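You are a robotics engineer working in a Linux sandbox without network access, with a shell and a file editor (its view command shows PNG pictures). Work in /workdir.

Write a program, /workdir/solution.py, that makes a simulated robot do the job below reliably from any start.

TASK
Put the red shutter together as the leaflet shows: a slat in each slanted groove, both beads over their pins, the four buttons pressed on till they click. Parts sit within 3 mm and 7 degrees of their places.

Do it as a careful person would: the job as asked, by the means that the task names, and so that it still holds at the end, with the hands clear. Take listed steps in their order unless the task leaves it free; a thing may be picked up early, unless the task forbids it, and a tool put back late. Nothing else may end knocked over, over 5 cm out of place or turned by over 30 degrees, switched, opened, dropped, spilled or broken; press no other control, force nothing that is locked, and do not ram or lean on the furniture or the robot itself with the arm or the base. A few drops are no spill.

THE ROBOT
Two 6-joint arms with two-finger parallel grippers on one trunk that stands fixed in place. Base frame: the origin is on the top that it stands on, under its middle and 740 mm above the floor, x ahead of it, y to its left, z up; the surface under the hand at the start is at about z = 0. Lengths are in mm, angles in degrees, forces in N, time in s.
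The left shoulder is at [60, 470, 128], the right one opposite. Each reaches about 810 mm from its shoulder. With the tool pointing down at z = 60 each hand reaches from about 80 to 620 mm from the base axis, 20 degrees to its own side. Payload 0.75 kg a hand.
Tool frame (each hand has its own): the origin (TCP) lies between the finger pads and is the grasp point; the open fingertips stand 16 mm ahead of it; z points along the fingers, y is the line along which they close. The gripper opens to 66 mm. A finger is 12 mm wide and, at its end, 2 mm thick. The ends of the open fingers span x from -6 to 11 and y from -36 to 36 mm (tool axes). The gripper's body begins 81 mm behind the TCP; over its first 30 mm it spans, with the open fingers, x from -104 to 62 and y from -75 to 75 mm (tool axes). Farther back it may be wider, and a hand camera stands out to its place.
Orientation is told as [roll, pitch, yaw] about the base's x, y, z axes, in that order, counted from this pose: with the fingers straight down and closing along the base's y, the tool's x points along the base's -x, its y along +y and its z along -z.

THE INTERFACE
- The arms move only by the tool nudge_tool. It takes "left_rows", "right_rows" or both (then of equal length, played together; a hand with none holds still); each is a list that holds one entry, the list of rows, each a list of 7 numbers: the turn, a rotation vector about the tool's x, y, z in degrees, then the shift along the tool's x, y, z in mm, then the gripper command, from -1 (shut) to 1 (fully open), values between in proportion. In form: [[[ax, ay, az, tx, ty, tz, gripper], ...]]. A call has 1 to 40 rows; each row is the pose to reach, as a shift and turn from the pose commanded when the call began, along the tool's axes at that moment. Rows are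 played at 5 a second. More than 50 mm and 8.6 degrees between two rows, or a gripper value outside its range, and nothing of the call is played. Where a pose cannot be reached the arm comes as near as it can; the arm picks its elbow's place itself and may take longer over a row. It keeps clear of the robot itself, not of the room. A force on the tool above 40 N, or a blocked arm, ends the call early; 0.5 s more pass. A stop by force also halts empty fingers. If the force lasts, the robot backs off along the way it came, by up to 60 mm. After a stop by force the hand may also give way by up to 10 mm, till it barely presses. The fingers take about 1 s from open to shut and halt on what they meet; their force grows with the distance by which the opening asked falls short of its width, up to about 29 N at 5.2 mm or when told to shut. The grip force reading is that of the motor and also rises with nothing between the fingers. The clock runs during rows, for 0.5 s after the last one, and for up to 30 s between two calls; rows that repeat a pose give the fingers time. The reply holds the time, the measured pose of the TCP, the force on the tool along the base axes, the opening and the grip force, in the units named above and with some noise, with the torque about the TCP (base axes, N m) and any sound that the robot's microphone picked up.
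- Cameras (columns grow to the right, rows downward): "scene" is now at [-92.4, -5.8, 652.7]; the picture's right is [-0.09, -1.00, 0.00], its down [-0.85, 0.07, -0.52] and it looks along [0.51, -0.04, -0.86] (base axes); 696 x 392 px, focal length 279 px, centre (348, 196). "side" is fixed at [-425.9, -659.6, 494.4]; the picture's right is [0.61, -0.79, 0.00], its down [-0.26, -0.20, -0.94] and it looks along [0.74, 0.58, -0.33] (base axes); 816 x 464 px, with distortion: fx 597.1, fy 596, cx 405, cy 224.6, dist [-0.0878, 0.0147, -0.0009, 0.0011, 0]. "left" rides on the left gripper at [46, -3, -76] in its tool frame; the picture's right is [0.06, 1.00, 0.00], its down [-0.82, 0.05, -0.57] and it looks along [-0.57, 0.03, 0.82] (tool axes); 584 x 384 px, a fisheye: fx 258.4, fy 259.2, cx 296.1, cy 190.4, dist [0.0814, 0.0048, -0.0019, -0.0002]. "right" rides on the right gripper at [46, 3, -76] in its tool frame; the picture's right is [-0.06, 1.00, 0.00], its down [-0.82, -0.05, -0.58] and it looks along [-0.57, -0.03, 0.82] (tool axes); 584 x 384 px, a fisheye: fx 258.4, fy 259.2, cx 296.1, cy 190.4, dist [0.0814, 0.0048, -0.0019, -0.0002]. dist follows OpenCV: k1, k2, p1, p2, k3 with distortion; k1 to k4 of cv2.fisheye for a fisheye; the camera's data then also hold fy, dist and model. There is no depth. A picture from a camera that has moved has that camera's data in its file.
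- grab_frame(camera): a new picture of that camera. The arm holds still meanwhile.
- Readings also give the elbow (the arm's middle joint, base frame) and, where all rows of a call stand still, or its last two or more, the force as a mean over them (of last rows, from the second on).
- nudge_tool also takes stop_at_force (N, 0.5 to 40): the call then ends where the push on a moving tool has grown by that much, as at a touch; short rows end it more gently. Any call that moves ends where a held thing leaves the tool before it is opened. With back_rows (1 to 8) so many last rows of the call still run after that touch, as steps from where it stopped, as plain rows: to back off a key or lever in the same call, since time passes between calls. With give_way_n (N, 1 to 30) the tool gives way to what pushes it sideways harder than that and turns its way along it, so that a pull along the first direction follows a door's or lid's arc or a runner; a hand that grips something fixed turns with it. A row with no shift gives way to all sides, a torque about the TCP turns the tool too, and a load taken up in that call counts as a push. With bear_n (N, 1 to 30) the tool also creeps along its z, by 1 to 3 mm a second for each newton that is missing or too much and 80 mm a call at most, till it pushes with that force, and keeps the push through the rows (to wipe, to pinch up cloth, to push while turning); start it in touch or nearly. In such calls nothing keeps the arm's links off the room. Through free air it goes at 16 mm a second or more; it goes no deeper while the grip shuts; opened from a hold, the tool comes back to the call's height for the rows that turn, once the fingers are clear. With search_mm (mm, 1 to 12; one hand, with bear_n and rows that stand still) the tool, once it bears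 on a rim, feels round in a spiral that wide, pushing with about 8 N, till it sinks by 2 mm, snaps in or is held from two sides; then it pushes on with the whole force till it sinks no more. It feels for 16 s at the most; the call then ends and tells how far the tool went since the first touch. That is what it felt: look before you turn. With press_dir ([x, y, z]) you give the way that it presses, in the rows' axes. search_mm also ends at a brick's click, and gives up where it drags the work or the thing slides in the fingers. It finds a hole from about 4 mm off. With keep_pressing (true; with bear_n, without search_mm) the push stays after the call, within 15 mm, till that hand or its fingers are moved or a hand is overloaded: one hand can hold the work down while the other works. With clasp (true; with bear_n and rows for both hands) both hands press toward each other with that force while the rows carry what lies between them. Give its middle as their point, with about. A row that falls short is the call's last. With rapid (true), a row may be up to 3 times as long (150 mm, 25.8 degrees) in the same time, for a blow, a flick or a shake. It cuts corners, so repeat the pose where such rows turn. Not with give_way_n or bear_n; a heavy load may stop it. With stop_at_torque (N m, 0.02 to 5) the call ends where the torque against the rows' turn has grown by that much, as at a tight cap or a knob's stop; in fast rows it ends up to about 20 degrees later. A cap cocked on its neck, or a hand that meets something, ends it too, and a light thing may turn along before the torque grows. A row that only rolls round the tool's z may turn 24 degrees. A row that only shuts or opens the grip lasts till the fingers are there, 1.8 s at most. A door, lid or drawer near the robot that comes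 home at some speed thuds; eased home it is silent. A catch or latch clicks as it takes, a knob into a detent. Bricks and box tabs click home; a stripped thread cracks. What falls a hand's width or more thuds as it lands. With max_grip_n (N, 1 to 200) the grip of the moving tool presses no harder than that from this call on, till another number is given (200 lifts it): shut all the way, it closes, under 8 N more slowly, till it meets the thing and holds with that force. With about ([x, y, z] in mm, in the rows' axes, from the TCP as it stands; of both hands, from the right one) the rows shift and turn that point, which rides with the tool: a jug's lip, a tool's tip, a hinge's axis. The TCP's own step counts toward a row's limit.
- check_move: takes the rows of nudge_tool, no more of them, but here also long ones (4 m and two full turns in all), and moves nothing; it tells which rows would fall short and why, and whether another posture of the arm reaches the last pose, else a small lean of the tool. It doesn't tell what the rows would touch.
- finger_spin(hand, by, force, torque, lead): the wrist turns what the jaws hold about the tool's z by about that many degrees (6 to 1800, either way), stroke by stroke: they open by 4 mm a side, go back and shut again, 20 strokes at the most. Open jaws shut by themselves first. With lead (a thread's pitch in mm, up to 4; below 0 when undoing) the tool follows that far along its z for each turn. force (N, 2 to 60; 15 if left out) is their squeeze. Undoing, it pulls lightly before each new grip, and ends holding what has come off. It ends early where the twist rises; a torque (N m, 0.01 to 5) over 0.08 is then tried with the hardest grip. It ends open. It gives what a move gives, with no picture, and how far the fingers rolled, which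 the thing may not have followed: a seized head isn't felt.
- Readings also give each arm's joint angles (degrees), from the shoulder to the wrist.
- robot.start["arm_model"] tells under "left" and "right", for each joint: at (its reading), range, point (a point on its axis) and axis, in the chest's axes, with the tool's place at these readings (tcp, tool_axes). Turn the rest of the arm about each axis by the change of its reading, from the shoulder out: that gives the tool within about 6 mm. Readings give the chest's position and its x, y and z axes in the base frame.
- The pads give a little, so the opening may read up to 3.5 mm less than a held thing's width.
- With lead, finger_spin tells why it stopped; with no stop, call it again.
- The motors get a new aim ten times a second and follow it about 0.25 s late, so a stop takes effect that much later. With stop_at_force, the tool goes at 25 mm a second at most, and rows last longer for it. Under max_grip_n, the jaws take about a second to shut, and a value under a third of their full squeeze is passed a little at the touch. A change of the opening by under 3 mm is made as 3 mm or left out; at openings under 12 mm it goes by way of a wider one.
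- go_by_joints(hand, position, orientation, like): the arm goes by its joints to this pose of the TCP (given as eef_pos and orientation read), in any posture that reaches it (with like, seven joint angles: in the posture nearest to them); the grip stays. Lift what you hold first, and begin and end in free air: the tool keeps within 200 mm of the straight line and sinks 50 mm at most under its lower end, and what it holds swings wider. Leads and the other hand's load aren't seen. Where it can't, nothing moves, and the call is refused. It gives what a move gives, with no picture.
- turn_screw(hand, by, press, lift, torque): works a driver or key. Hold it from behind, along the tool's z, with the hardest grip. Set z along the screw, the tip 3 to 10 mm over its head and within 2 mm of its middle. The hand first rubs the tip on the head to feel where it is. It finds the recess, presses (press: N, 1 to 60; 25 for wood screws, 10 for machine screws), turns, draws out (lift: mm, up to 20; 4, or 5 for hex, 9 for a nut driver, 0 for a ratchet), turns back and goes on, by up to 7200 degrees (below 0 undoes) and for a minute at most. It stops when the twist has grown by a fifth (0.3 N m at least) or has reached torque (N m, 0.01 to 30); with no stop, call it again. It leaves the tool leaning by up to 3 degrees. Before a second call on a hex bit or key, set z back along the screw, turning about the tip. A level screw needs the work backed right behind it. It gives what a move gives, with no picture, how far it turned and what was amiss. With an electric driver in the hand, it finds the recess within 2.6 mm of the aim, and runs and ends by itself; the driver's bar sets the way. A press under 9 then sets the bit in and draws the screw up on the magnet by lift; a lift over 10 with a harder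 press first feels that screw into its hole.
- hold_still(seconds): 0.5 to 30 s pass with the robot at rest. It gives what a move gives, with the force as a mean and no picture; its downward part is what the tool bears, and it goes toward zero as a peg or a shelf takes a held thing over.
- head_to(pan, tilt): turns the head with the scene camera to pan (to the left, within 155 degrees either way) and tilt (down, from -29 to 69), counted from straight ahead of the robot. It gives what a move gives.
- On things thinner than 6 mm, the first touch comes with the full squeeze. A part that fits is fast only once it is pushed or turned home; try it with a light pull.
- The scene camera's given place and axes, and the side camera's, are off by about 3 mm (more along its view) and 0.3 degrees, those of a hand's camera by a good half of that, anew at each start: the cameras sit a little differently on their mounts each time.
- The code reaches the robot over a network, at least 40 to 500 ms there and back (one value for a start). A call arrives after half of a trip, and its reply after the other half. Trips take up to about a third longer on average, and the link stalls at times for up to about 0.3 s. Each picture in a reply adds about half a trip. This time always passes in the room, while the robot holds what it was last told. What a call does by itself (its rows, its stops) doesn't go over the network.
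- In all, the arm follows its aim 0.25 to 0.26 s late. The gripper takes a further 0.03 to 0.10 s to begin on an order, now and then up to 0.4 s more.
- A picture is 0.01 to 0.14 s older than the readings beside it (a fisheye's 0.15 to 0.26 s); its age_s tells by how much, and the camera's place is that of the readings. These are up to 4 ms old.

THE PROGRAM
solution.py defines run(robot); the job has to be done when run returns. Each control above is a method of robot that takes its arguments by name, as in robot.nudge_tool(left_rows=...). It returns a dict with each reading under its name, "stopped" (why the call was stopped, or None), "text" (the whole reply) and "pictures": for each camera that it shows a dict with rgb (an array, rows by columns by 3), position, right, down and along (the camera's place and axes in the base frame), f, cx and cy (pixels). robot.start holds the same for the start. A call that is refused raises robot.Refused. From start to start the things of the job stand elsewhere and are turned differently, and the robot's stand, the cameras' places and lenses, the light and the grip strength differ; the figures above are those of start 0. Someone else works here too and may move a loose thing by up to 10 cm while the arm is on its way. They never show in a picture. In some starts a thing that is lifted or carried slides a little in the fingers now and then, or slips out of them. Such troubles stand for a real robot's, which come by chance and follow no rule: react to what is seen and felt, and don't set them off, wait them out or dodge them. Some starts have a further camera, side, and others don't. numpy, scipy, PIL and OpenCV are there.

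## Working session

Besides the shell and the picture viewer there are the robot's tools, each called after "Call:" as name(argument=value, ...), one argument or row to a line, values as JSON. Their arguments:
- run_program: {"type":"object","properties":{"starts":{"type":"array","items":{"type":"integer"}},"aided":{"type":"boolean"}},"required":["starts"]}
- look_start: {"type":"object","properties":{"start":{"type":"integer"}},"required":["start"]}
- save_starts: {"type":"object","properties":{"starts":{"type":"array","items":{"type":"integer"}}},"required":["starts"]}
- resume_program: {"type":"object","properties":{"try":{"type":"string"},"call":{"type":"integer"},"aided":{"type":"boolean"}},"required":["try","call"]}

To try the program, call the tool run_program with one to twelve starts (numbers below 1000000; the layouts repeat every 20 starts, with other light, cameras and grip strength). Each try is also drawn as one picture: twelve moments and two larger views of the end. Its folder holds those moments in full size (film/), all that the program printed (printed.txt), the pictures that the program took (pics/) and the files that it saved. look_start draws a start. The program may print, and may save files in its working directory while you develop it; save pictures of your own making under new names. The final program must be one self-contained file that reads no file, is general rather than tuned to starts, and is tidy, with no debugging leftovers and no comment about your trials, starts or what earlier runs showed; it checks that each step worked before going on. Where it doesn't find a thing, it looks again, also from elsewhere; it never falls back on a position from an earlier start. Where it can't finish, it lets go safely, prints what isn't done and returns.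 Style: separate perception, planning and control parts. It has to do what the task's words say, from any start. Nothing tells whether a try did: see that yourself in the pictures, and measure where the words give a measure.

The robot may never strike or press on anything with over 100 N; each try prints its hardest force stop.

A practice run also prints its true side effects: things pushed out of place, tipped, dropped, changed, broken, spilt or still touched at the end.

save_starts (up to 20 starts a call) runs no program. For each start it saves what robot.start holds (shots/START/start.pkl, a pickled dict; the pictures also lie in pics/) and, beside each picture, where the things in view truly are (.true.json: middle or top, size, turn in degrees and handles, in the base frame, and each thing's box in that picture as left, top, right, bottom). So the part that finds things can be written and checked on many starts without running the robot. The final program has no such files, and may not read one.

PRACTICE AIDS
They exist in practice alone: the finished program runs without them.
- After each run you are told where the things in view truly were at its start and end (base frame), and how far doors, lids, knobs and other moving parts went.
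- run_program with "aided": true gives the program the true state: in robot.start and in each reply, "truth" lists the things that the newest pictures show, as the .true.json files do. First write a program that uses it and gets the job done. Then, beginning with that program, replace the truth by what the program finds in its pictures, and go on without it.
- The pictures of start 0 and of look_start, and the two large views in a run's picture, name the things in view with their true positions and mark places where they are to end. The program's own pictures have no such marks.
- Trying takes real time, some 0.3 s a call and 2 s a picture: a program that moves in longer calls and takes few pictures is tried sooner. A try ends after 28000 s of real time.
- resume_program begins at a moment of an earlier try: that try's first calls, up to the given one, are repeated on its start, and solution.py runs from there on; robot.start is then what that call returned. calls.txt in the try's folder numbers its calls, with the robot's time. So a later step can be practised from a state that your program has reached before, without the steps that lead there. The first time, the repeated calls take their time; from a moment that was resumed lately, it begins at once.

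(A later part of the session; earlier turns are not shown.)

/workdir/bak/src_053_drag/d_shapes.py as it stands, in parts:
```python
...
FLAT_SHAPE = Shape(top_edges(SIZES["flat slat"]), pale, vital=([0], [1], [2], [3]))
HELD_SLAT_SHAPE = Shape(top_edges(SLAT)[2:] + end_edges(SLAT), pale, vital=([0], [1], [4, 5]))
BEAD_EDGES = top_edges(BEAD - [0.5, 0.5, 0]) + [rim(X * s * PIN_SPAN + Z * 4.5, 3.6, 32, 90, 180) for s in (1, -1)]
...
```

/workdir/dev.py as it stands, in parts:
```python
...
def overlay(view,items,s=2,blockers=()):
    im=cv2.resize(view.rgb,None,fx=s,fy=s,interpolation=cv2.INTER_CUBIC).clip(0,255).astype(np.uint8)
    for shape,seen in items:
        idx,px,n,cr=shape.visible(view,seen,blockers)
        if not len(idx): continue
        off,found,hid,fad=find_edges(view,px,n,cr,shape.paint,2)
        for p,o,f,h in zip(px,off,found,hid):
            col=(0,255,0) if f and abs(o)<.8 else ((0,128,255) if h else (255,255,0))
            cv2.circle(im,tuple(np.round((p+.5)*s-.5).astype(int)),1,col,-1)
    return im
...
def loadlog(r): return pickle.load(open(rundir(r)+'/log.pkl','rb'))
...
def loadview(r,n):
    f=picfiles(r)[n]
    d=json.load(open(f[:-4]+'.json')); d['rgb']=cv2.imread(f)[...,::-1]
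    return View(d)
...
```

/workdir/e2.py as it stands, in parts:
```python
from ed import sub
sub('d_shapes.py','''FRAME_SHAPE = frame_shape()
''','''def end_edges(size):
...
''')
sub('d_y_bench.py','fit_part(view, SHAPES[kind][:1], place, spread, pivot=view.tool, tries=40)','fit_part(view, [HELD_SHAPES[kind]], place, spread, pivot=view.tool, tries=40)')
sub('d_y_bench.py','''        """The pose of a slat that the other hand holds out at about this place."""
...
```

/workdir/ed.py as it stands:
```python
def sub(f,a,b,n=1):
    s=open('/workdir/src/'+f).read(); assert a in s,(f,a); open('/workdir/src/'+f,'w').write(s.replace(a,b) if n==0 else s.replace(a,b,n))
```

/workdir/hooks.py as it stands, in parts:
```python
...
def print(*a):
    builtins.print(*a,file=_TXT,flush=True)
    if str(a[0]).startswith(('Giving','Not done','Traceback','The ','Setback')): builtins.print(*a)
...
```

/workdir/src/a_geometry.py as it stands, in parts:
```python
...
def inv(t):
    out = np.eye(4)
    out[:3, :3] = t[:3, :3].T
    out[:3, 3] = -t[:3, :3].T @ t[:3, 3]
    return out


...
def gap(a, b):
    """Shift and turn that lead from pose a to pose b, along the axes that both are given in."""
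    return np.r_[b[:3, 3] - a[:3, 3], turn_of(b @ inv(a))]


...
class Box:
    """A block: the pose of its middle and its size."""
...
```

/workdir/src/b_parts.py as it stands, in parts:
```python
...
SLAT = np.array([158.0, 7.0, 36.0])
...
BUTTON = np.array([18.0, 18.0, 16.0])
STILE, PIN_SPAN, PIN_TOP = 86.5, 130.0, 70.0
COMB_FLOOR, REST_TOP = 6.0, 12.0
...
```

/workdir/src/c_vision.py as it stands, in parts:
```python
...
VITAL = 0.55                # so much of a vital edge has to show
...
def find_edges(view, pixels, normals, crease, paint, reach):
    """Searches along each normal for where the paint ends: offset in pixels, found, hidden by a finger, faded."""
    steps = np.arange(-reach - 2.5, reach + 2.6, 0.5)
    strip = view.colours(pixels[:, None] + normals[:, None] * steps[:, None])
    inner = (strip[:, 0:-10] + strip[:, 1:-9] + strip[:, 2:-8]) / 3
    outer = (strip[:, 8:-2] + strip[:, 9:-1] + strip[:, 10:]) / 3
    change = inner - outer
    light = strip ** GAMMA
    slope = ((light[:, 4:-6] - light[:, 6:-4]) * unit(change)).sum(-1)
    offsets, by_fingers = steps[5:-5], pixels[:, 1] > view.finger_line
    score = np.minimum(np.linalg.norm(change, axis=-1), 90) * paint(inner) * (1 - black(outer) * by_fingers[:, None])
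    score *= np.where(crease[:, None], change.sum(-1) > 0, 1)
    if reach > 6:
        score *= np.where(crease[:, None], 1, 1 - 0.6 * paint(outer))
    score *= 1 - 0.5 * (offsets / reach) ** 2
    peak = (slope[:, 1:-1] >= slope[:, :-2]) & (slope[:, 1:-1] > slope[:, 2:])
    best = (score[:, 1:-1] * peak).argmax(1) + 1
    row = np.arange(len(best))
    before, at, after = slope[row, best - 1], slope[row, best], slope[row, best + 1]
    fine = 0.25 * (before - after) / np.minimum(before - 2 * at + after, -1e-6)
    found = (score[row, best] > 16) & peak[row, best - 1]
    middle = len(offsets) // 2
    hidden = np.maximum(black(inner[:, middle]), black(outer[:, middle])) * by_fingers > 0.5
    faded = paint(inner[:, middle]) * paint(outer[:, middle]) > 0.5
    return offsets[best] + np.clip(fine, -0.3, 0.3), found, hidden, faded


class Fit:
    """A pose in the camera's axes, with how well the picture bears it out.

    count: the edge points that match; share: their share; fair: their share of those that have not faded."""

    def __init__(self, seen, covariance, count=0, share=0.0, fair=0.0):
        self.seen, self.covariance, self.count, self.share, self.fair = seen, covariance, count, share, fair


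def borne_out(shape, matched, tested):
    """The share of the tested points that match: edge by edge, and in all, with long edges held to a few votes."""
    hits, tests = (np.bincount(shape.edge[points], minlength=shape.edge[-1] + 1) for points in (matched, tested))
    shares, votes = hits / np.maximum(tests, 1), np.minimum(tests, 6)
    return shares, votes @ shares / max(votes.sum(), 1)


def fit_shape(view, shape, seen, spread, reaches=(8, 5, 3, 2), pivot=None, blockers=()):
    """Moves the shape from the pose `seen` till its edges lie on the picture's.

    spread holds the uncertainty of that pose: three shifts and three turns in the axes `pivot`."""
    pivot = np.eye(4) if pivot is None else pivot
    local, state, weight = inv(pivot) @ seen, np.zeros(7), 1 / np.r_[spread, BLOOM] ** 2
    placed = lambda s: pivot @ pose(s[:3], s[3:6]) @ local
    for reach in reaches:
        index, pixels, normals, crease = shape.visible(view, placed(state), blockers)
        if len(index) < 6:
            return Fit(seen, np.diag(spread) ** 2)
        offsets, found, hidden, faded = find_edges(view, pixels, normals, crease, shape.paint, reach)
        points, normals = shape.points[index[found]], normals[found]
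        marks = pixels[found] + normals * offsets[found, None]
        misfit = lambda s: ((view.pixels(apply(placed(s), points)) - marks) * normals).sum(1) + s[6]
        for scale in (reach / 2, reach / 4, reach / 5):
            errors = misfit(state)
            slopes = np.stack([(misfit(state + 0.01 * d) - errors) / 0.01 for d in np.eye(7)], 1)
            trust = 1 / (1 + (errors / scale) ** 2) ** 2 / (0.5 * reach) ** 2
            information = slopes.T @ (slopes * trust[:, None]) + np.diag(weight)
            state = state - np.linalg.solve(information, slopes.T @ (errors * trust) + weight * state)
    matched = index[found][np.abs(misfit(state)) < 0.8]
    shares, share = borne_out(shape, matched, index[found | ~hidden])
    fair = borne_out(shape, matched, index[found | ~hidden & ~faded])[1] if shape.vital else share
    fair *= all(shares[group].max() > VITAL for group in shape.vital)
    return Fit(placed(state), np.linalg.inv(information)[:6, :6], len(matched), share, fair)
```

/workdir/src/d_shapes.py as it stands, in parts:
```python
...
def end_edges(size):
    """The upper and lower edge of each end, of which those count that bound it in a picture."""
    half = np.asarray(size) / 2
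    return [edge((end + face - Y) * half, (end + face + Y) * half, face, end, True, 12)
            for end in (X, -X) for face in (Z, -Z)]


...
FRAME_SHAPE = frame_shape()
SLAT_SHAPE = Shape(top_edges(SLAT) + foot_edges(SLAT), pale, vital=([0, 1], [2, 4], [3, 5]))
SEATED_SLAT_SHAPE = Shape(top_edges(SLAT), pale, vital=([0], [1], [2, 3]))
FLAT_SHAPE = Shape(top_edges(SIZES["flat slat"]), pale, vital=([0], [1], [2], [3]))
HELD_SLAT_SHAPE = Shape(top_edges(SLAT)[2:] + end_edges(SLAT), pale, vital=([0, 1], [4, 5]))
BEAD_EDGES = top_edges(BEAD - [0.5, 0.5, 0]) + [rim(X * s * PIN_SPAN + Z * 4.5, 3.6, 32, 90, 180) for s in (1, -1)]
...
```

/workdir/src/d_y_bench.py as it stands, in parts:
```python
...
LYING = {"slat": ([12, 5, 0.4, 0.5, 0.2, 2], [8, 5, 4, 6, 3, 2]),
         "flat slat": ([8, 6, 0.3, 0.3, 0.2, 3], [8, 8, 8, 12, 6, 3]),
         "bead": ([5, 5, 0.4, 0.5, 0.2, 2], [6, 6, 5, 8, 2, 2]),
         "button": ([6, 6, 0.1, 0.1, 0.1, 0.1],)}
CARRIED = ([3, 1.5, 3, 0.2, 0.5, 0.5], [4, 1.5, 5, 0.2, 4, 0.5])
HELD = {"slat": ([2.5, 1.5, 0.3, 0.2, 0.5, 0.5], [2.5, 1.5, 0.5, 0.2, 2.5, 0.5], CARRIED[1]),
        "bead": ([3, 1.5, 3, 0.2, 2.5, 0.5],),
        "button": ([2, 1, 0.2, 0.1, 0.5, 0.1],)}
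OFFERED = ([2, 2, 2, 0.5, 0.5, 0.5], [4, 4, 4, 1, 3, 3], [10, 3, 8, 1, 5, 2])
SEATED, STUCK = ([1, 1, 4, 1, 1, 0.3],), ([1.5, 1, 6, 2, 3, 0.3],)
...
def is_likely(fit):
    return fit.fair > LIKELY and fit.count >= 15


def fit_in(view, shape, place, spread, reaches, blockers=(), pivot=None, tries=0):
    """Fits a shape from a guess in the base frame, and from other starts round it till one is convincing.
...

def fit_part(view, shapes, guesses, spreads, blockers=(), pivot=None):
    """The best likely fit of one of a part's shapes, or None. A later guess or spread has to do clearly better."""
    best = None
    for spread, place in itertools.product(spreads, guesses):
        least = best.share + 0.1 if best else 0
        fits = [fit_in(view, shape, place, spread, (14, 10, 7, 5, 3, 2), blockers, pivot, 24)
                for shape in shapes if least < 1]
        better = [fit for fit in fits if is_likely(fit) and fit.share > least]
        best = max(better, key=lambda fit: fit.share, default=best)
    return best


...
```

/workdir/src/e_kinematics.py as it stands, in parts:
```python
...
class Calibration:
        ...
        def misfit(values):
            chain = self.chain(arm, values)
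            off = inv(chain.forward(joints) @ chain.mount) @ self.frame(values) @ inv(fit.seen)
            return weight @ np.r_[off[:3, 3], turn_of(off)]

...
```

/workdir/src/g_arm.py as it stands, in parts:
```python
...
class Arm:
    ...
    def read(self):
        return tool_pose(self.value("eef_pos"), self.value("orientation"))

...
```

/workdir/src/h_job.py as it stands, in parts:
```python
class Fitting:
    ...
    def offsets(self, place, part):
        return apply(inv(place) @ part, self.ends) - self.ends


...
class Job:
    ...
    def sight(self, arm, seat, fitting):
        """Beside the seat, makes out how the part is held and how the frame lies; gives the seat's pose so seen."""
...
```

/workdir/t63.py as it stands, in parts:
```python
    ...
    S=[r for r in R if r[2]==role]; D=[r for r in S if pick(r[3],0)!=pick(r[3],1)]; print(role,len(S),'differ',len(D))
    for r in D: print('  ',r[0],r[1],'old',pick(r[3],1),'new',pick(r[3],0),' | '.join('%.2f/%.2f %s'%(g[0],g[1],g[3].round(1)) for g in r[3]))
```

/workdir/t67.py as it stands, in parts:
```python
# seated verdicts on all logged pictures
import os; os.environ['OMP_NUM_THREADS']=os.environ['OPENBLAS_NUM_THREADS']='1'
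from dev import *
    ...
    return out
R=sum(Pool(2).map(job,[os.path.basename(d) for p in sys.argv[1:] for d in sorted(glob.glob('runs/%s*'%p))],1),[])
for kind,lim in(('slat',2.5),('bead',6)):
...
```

```bash
cd /workdir; grep -n "" runs/055_start126/log.txt | grep -B3 -A2 "Setback" | grep -v "held d\|stand d" | cut -c1-150 | head -90
```

```text
25:   p30 seated -0.5 459/0.99 66/0.96 
26:c93 p30 TAKE slat [ 375. -358.   24.] -> [  0. -43.  32.] right 0 t=246
27:  [99] nudge_tool stopped in row 8 (right hand): the held thing left the tool; the commanded pose is now the measured one 
28:Setback: a slat is not in the fingers.
29:c102 p32 look slat flat slat [ 377. -359.    0.] lacking 0
30:c102 p32 TAKE slat [ 370. -325.   24.] -> [  0. -43.  32.] right 0 t=265
--
59:c180 p51 TAKE slat [326. 288.  23.] -> [ 0. 56. 32.] left 0 t=448
60:c187 p52  PASS
61:  [188] nudge_tool stopped in row 6 (left hand): the held thing left the tool; the commanded pose is now the measured one 
62:Setback: a slat is not in the fingers.
63:c191 p53 look slat flat slat [318. 261.   0.] lacking 0
64:c191 p53 TAKE slat [312. 223.  24.] -> [ 0. 56. 32.] left 0 t=474
65:  [197] nudge_tool stopped in row 9 (left hand): the held thing left the tool; the commanded pose is now the measured one 
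66:Setback: a slat is not in the fingers.
67:c200 p55 look slat flat slat [312. 222.   0.] lacking 0
68:c200 p55 TAKE slat [333. 323.  23.] -> [ 0. 56. 32.] left 0 t=494
--
85:   above [ 1.2  1.6 47.7  0.2 -0.   0.1] right
86:   p67 stage [ 3.2  2.5 36.8  0.7 -1.9  0.8] F [-5.7, -11.6, 4.3] d [-0.1  0.3 -1.2 -0.2 -1.4 -0.5] 75/0.89 76/0.90 76/0.90 
87:   MISS
88:Setback: a slat missed its seat.
--
96:   p72 seated -0.2 293/0.95 58/0.92 
97:c280 p72 TAKE slat [302. 294.  24.] -> [  0. 122.  32.] left 0 t=690
98:  [288] nudge_tool stopped in row 7 (left hand): the held thing left the tool; the commanded pose is now the measured one 
99:Setback: a slat is not in the fingers.
100:c291 p74 look slat flat slat [301. 294.   0.] lacking 0
101:c291 p74 TAKE slat [307. 224.  23.] -> [  0. 122.  32.] left 0 t=712
--
118:   above [ 1.3  0.2 47.2  0.2 -0.3 -0.4] right
119:   p86 stage [ 1.   2.6 35.9  0.7  0.   0.2] F [-11.0, -18.1, 5.5] d [-0.   0.2  0.2  0.   0.2 -0.1] 78/0.97 
120:   MISS
121:Setback: a slat missed its seat.
--
126:   p89 stage [ 0.9  1.6 34.5  0.3 -0.1  0.4] F [-11.3, -20.1, 4.5] d [-0.   0.1 -0.   0.  -0.1 -0.1] 70/0.93 
127:   p90 stage [ 0.2  0.8 20.5  0.3 -3.7  0. ] F [-8.1, -12.5, 1.1] d [ 0.4 -0.1 -2.1  0.  -3.6  0.1] 48/0.60/0.80 61/0.85 61/0.85 
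128:   MISS
129:Setback: a slat missed its seat.
--
140:   above [ 0.5  0.4 23.8  0.  -0.1 -0.1] right
141:   p98 stage [ 0.9 -0.7 19.1 -0.6  0.  -0.1] F [1.9, 2.1, 15.1] d [0.4 0.  0.8 0.  0.5 0. ] 175/0.86 176/0.86 160/0.77 172/0.84 156/0.77 150/0.68 
142:   MISS
143:Setback: a bead missed its seat.
145:   above [ 0.7 -0.5 25.2 -0.2 -0.2 -0. ] right
146:   p100 stage [ 0.8 -0.3 19.1 -0.5  0.3 -0. ] F [1.9, 0.5, 14.2] d [ 0.2 -0.   0.4 -0.   0.6  0. ] 182/0.91 185/0.93 162/0.80 156/0.73 159/0.78 15
147:   MISS
148:Setback: a bead missed its seat.
150:   above [ 0.7 -0.3 25.4 -0.3 -0.2  0. ] right
151:   p102 stage [ 1.3  0.2 17.7 -0.3  0.7  0.1] F [1.2, 1.3, 13.7] d [ 0.2 -0.1  1.6  0.   1.   0.1] 176/0.87 178/0.89 160/0.80 175/0.87 161/0.79 15
152:   MISS
153:Setback: a bead missed its seat.
154:c418 p102  SET DOWN
--
158:   above [ 0.4 -0.9 27.4 -0.  -0.2 -0.1] right
159:   p105 stage [ 0.8 -0.7 19.5 -0.1  0.  -0.5] F [0.0, -0.2, 13.2] d [ 0.  -0.1  0.2  0.   0.4  0.1] 186/0.88 186/0.90 157/0.76 175/0.83 162/0.75 1
160:   MISS
161:Setback: a bead missed its seat.
163:   above [ 0.3  0.4 25.8 -0.1 -0.1 -0.1] right
164:   p107 stage [-0.5 -0.4 18.9 -0.4  0.1 -0.2] F [0.5, 0.0, 15.7] d [0.1 0.  0.5 0.  0.3 0. ] 189/0.94 191/0.95 169/0.82 159/0.72 172/0.82 160/0.70
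165:   MISS
166:Setback: a bead missed its seat.
168:   above [ 0.3  0.2 23.8  0.   0.1 -0.1] right
--
198:  [547] nudge_tool  heard: snap
199:   push 7.0 [474.4, 46.2, 92.8] [-2.5, 3.2, 10.2]
200:c548 p122 TAKE button [ 147. -347.    8.] -> [ -86. -130.   68.] right 0 t=1333
201:Setback: a button is not where it was.
202:c553 p124 look button [ 147. -347.    0.] lacking 0
203:c553 p124 TAKE button [  94. -276.    8.] -> [ -86. -130.   68.] right 0 t=1353
```

```bash
cd /workdir; cp -r src bak/src_055; python3 - <<'E'
from ed import sub
sub('b_parts.py',"STILE, PIN_SPAN, PIN_TOP = 86.5,","STILE, PIN_SPAN, PIN_TOP = 86.0,")
sub('d_shapes.py',"end_edges(SLAT), pale, vital=([0, 1], [4, 5]))","end_edges(SLAT), pale, vital=([0], [1], [4, 5]))")
sub('c_vision.py','''    """Searches along each normal for where the paint ends: offset in pixels, found, hidden by a finger, faded."""
''','''    """Searches along each normal for a sharp edge of the paint. Gives its offset in pixels and whether it was found;
    and for the point itself: whether a finger hides it, the paint goes on beyond it, or the paint ends there."""
''')
sub('c_vision.py','''    faded = paint(inner[:, middle]) * paint(outer[:, middle]) > 0.5
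    return offsets[best] + np.clip(fine, -0.3, 0.3), found, hidden, faded
''','''    within, beyond = paint(inner[:, middle]), paint(outer[:, middle])
    return offsets[best] + np.clip(fine, -0.3, 0.3), found, hidden, within * beyond > 0.5, within - beyond > 0.7
''')
sub('c_vision.py','''    count: the edge points that match; share: their share; fair: their share of those that have not faded."""

    def __init__(self, seen, covariance, count=0, share=0.0, fair=0.0):
        self.seen, self.covariance, self.count, self.share, self.fair = seen, covariance, count, share, fair
''','''    count: the edge points that match; votes: the same with long edges held to a few; share: the votes' share of
    what might match; fair: their share of what has not faded into the same paint."""

    def __init__(self, seen, covariance, count=0, votes=0.0, share=0.0, fair=0.0):
        self.seen, self.covariance = seen, covariance
        self.count, self.votes, self.share, self.fair = count, votes, share, fair
''')
sub('c_vision.py','''    """The share of the tested points that match: edge by edge, and in all, with long edges held to a few votes."""
''','''    """The share of the tested points that match on each edge, the votes that this makes, and their share."""
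''')
sub('c_vision.py','''    return shares, votes @ shares / max(votes.sum(), 1)
''','''    return shares, votes @ shares, votes @ shares / max(votes.sum(), 1)
''')
sub('c_vision.py',"offsets, found, hidden, faded = find_edges(","offsets, found, hidden, faded, ending = find_edges(")
sub('c_vision.py','''    matched = index[found][np.abs(misfit(state)) < 0.8]
    shares, share = borne_out(shape, matched, index[found | ~hidden])
    fair = borne_out(shape, matched, index[found | ~hidden & ~faded])[1] if shape.vital else share
    fair *= all(shares[group].max() > VITAL for group in shape.vital)
    return Fit(placed(state), np.linalg.inv(information)[:6, :6], len(matched), share, fair)
''','''    matched, tested = index[found][np.abs(misfit(state)) < 0.8], found | ~hidden
    _, votes, share = borne_out(shape, matched, index[tested])
    fair = borne_out(shape, matched, index[found | tested & ~faded])[2] if shape.vital else share
    showing = borne_out(shape, np.union1d(matched, index[ending & tested & ~found]), index[tested])[0]
    fair *= all(showing[group].max() > VITAL for group in shape.vital)
    return Fit(placed(state), np.linalg.inv(information)[:6, :6], len(matched), votes, share, fair)
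''')
sub('d_y_bench.py','''    """The best likely fit of one of a part's shapes, or None. A later guess or spread has to do clearly better."""
    best = None
    for spread, place in itertools.product(spreads, guesses):
        least = best.share + 0.1 if best else 0
        fits = [fit_in(view, shape, place, spread, (14, 10, 7, 5, 3, 2), blockers, pivot, 24)
                for shape in shapes if least < 1]
        better = [fit for fit in fits if is_likely(fit) and fit.share > least]
''','''    """The best likely fit of one of a part's shapes, or None.

    A later guess or spread has to do clearly better, and not just by turning an edge out of sight."""
    best = None
    for spread, place in itertools.product(spreads, guesses):
        share, votes = (best.share + 0.1, best.votes + 2) if best else (0, 0)
        fits = [fit_in(view, shape, place, spread, (14, 10, 7, 5, 3, 2), blockers, pivot, 24)
                for shape in shapes if share < 1]
        better = [fit for fit in fits if is_likely(fit) and fit.share > share and fit.votes > votes]
''')
E
sed -i 's/off,found,hid,fad=find_edges/off,found,hid,fad,_e=find_edges/' *.py; grep -n "find_edges" *.py | grep -v "_e=" | cut -c1-100 | head
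cat > s9.py <<'E'
# s9.py runs...: replays every logged fit_part sequence (same guesses and spreads) with OLD and NEW sources
import os; os.environ['OMP_NUM_THREADS']=os.environ['OPENBLAS_NUM_THREADS']='1'
from dev import *
from multiprocessing import Pool
OLD={}; exec(''.join(open(f).read() for f in sorted(glob.glob('bak/src_051/*.py'))),OLD)
NAMES=('HELD_SLAT_SHAPE','SLAT_SHAPE','FLAT_SHAPE','SEATED_SLAT_SHAPE')
def job(r):
    L=loadlog(r); out=[]; done=[]; v=None
    for l in L:
        if l[0]!='fit' or l[3] not in NAMES or l[2]=='scene': continue
        sp=list(l[5]); name=l[3]
        opts={'HELD_SLAT_SHAPE':[HELD['slat'],CARRIED,OFFERED],'SLAT_SHAPE':[LYING['slat']],'FLAT_SHAPE':[LYING['flat slat']],'SEATED_SLAT_SHAPE':[SEATED,STUCK]}[name]
        spreads=next((o for o in opts if o[0]==sp),None)
        if spreads is None: continue
        if v is None or v.n!=l[1]: v=loadview(r,l[1]); v.n=l[1]; line=v.finger_line
        v.place=l[12]; v.finger_line=np.inf if spreads is OFFERED else line
        blockers=[Box(v.place@a,b) for a,b in l[8]]; piv=v.place@l[7]
        if np.abs(piv-l[-1]).max()<1e-6: piv=None
        fs=[ns['fit_part'](v,[ns[name]],[l[-1]],spreads,blockers,piv) for ns in (OLD,globals())]
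        out.append((r,l[1],name+' '+str(opts.index(spreads)),[None if f is None else (f.share,f.fair,gap(l[-1],f.place)) for f in fs]))
    return out
R=sum(Pool(2).map(job,[os.path.basename(d) for p in sys.argv[1:] for d in sorted(glob.glob('runs/%s*'%p))],1),[])
np.set_printoptions(precision=1,suppress=True,linewidth=220)
print(len(R))
for r,n,role,(a,b) in R:
    if (a is None)!=(b is None) or a is not None and np.abs(a[2]-b[2]).max()>1:
        print(r,n,role,*['None' if x is None else '%.2f/%.2f %s'%x for x in (a,b)],sep='  ')
E
(time python3 s9.py 055 051 > /tmp/s9.txt 2>&1) 2>&1 | grep real; cat /tmp/s9.txt | cut -c1-170
```

```text
solution.py:307:def find_edges(view, pixels, normals, crease, paint, reach):
solution.py:361:        offsets, found, hidden, faded = find_edges(view, pixels, normals, crease, sh
t10.py:8:        idx,px,n,cr=SLAT_SHAPE.visible(v,f.seen,bl); off,found,hid=find_edges(v,px,n,cr,pal
t24.py:20:        idx,px,nr,cr=S.visible(v,g,()); off,found,hid=find_edges(v,px,nr,cr,S.paint,reach)
t27.py:9:        idx,px,nr,cr=BUTTON_SHAPE.visible(v,l[9],()); off,found,hid=find_edges(v,px,nr,cr,p
t4.py:18:    idx,px,n,cr=S.visible(v,seen,()); off,fd,hid=find_edges(v,px,n,cr,red,2)
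Still running in the background as job /tmp/bash_jobs.1000/fdc26c39a129 (pid 17660).
```

```bash
cd /workdir; cat /tmp/bash_jobs.1000/fdc26c39a129/rc 2>/dev/null; wc -l /tmp/s9.txt; head -c 6000 /tmp/s9.txt; ps aux | grep s9 | head
```

```text
0 /tmp/s9.txt
agent    17699  0.0  0.0   4320  2632 ?        S    01:26   0:00 grep s9
```

```bash
cd /workdir; wc -l src/*.py; cat s9.py
```

```text
   17 src/00_head.py
  126 src/a_geometry.py
   41 src/b_parts.py
  195 src/c_vision.py
   54 src/d_shapes.py
   96 src/d_x_search.py
  226 src/d_y_bench.py
  150 src/e_kinematics.py
  140 src/f_planning.py
  223 src/f_z_plans.py
  168 src/g_arm.py
  491 src/h_job.py
 1927 total
# s9.py runs...: replays every logged fit_part sequence (same guesses and spreads) with OLD and NEW sources
import os; os.environ['OMP_NUM_THREADS']=os.environ['OPENBLAS_NUM_THREADS']='1'
from dev import *
from multiprocessing import Pool
OLD={}; exec(''.join(open(f).read() for f in sorted(glob.glob('bak/src_051/*.py'))),OLD)
NAMES=('HELD_SLAT_SHAPE','SLAT_SHAPE','FLAT_SHAPE','SEATED_SLAT_SHAPE')
def job(r):
    L=loadlog(r); out=[]; done=[]; v=None
    for l in L:
        if l[0]!='fit' or l[3] not in NAMES or l[2]=='scene': continue
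        sp=list(l[5]); name=l[3]
        opts={'HELD_SLAT_SHAPE':[HELD['slat'],CARRIED,OFFERED],'SLAT_SHAPE':[LYING['slat']],'FLAT_SHAPE':[LYING['flat slat']],'SEATED_SLAT_SHAPE':[SEATED,STUCK]}[name]
        spreads=next((o for o in opts if o[0]==sp),None)
        if spreads is None: continue
        if v is None or v.n!=l[1]: v=loadview(r,l[1]); v.n=l[1]; line=v.finger_line
        v.place=l[12]; v.finger_line=np.inf if spreads is OFFERED else line
        blockers=[Box(v.place@a,b) for a,b in l[8]]; piv=v.place@l[7]
        if np.abs(piv-l[-1]).max()<1e-6: piv=None
        fs=[ns['fit_part'](v,[ns[name]],[l[-1]],spreads,blockers,piv) for ns in (OLD,globals())]
        out.append((r,l[1],name+' '+str(opts.index(spreads)),[None if f is None else (f.share,f.fair,gap(l[-1],f.place)) for f in fs]))
    return out
R=sum(Pool(2).map(job,[os.path.basename(d) for p in sys.argv[1:] for d in sorted(glob.glob('runs/%s*'%p))],1),[])
np.set_printoptions(precision=1,suppress=True,linewidth=220)
print(len(R))
for r,n,role,(a,b) in R:
    if (a is None)!=(b is None) or a is not None and np.abs(a[2]-b[2]).max()>1:
        print(r,n,role,*['None' if x is None else '%.2f/%.2f %s'%x for x in (a,b)],sep='  ')
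```

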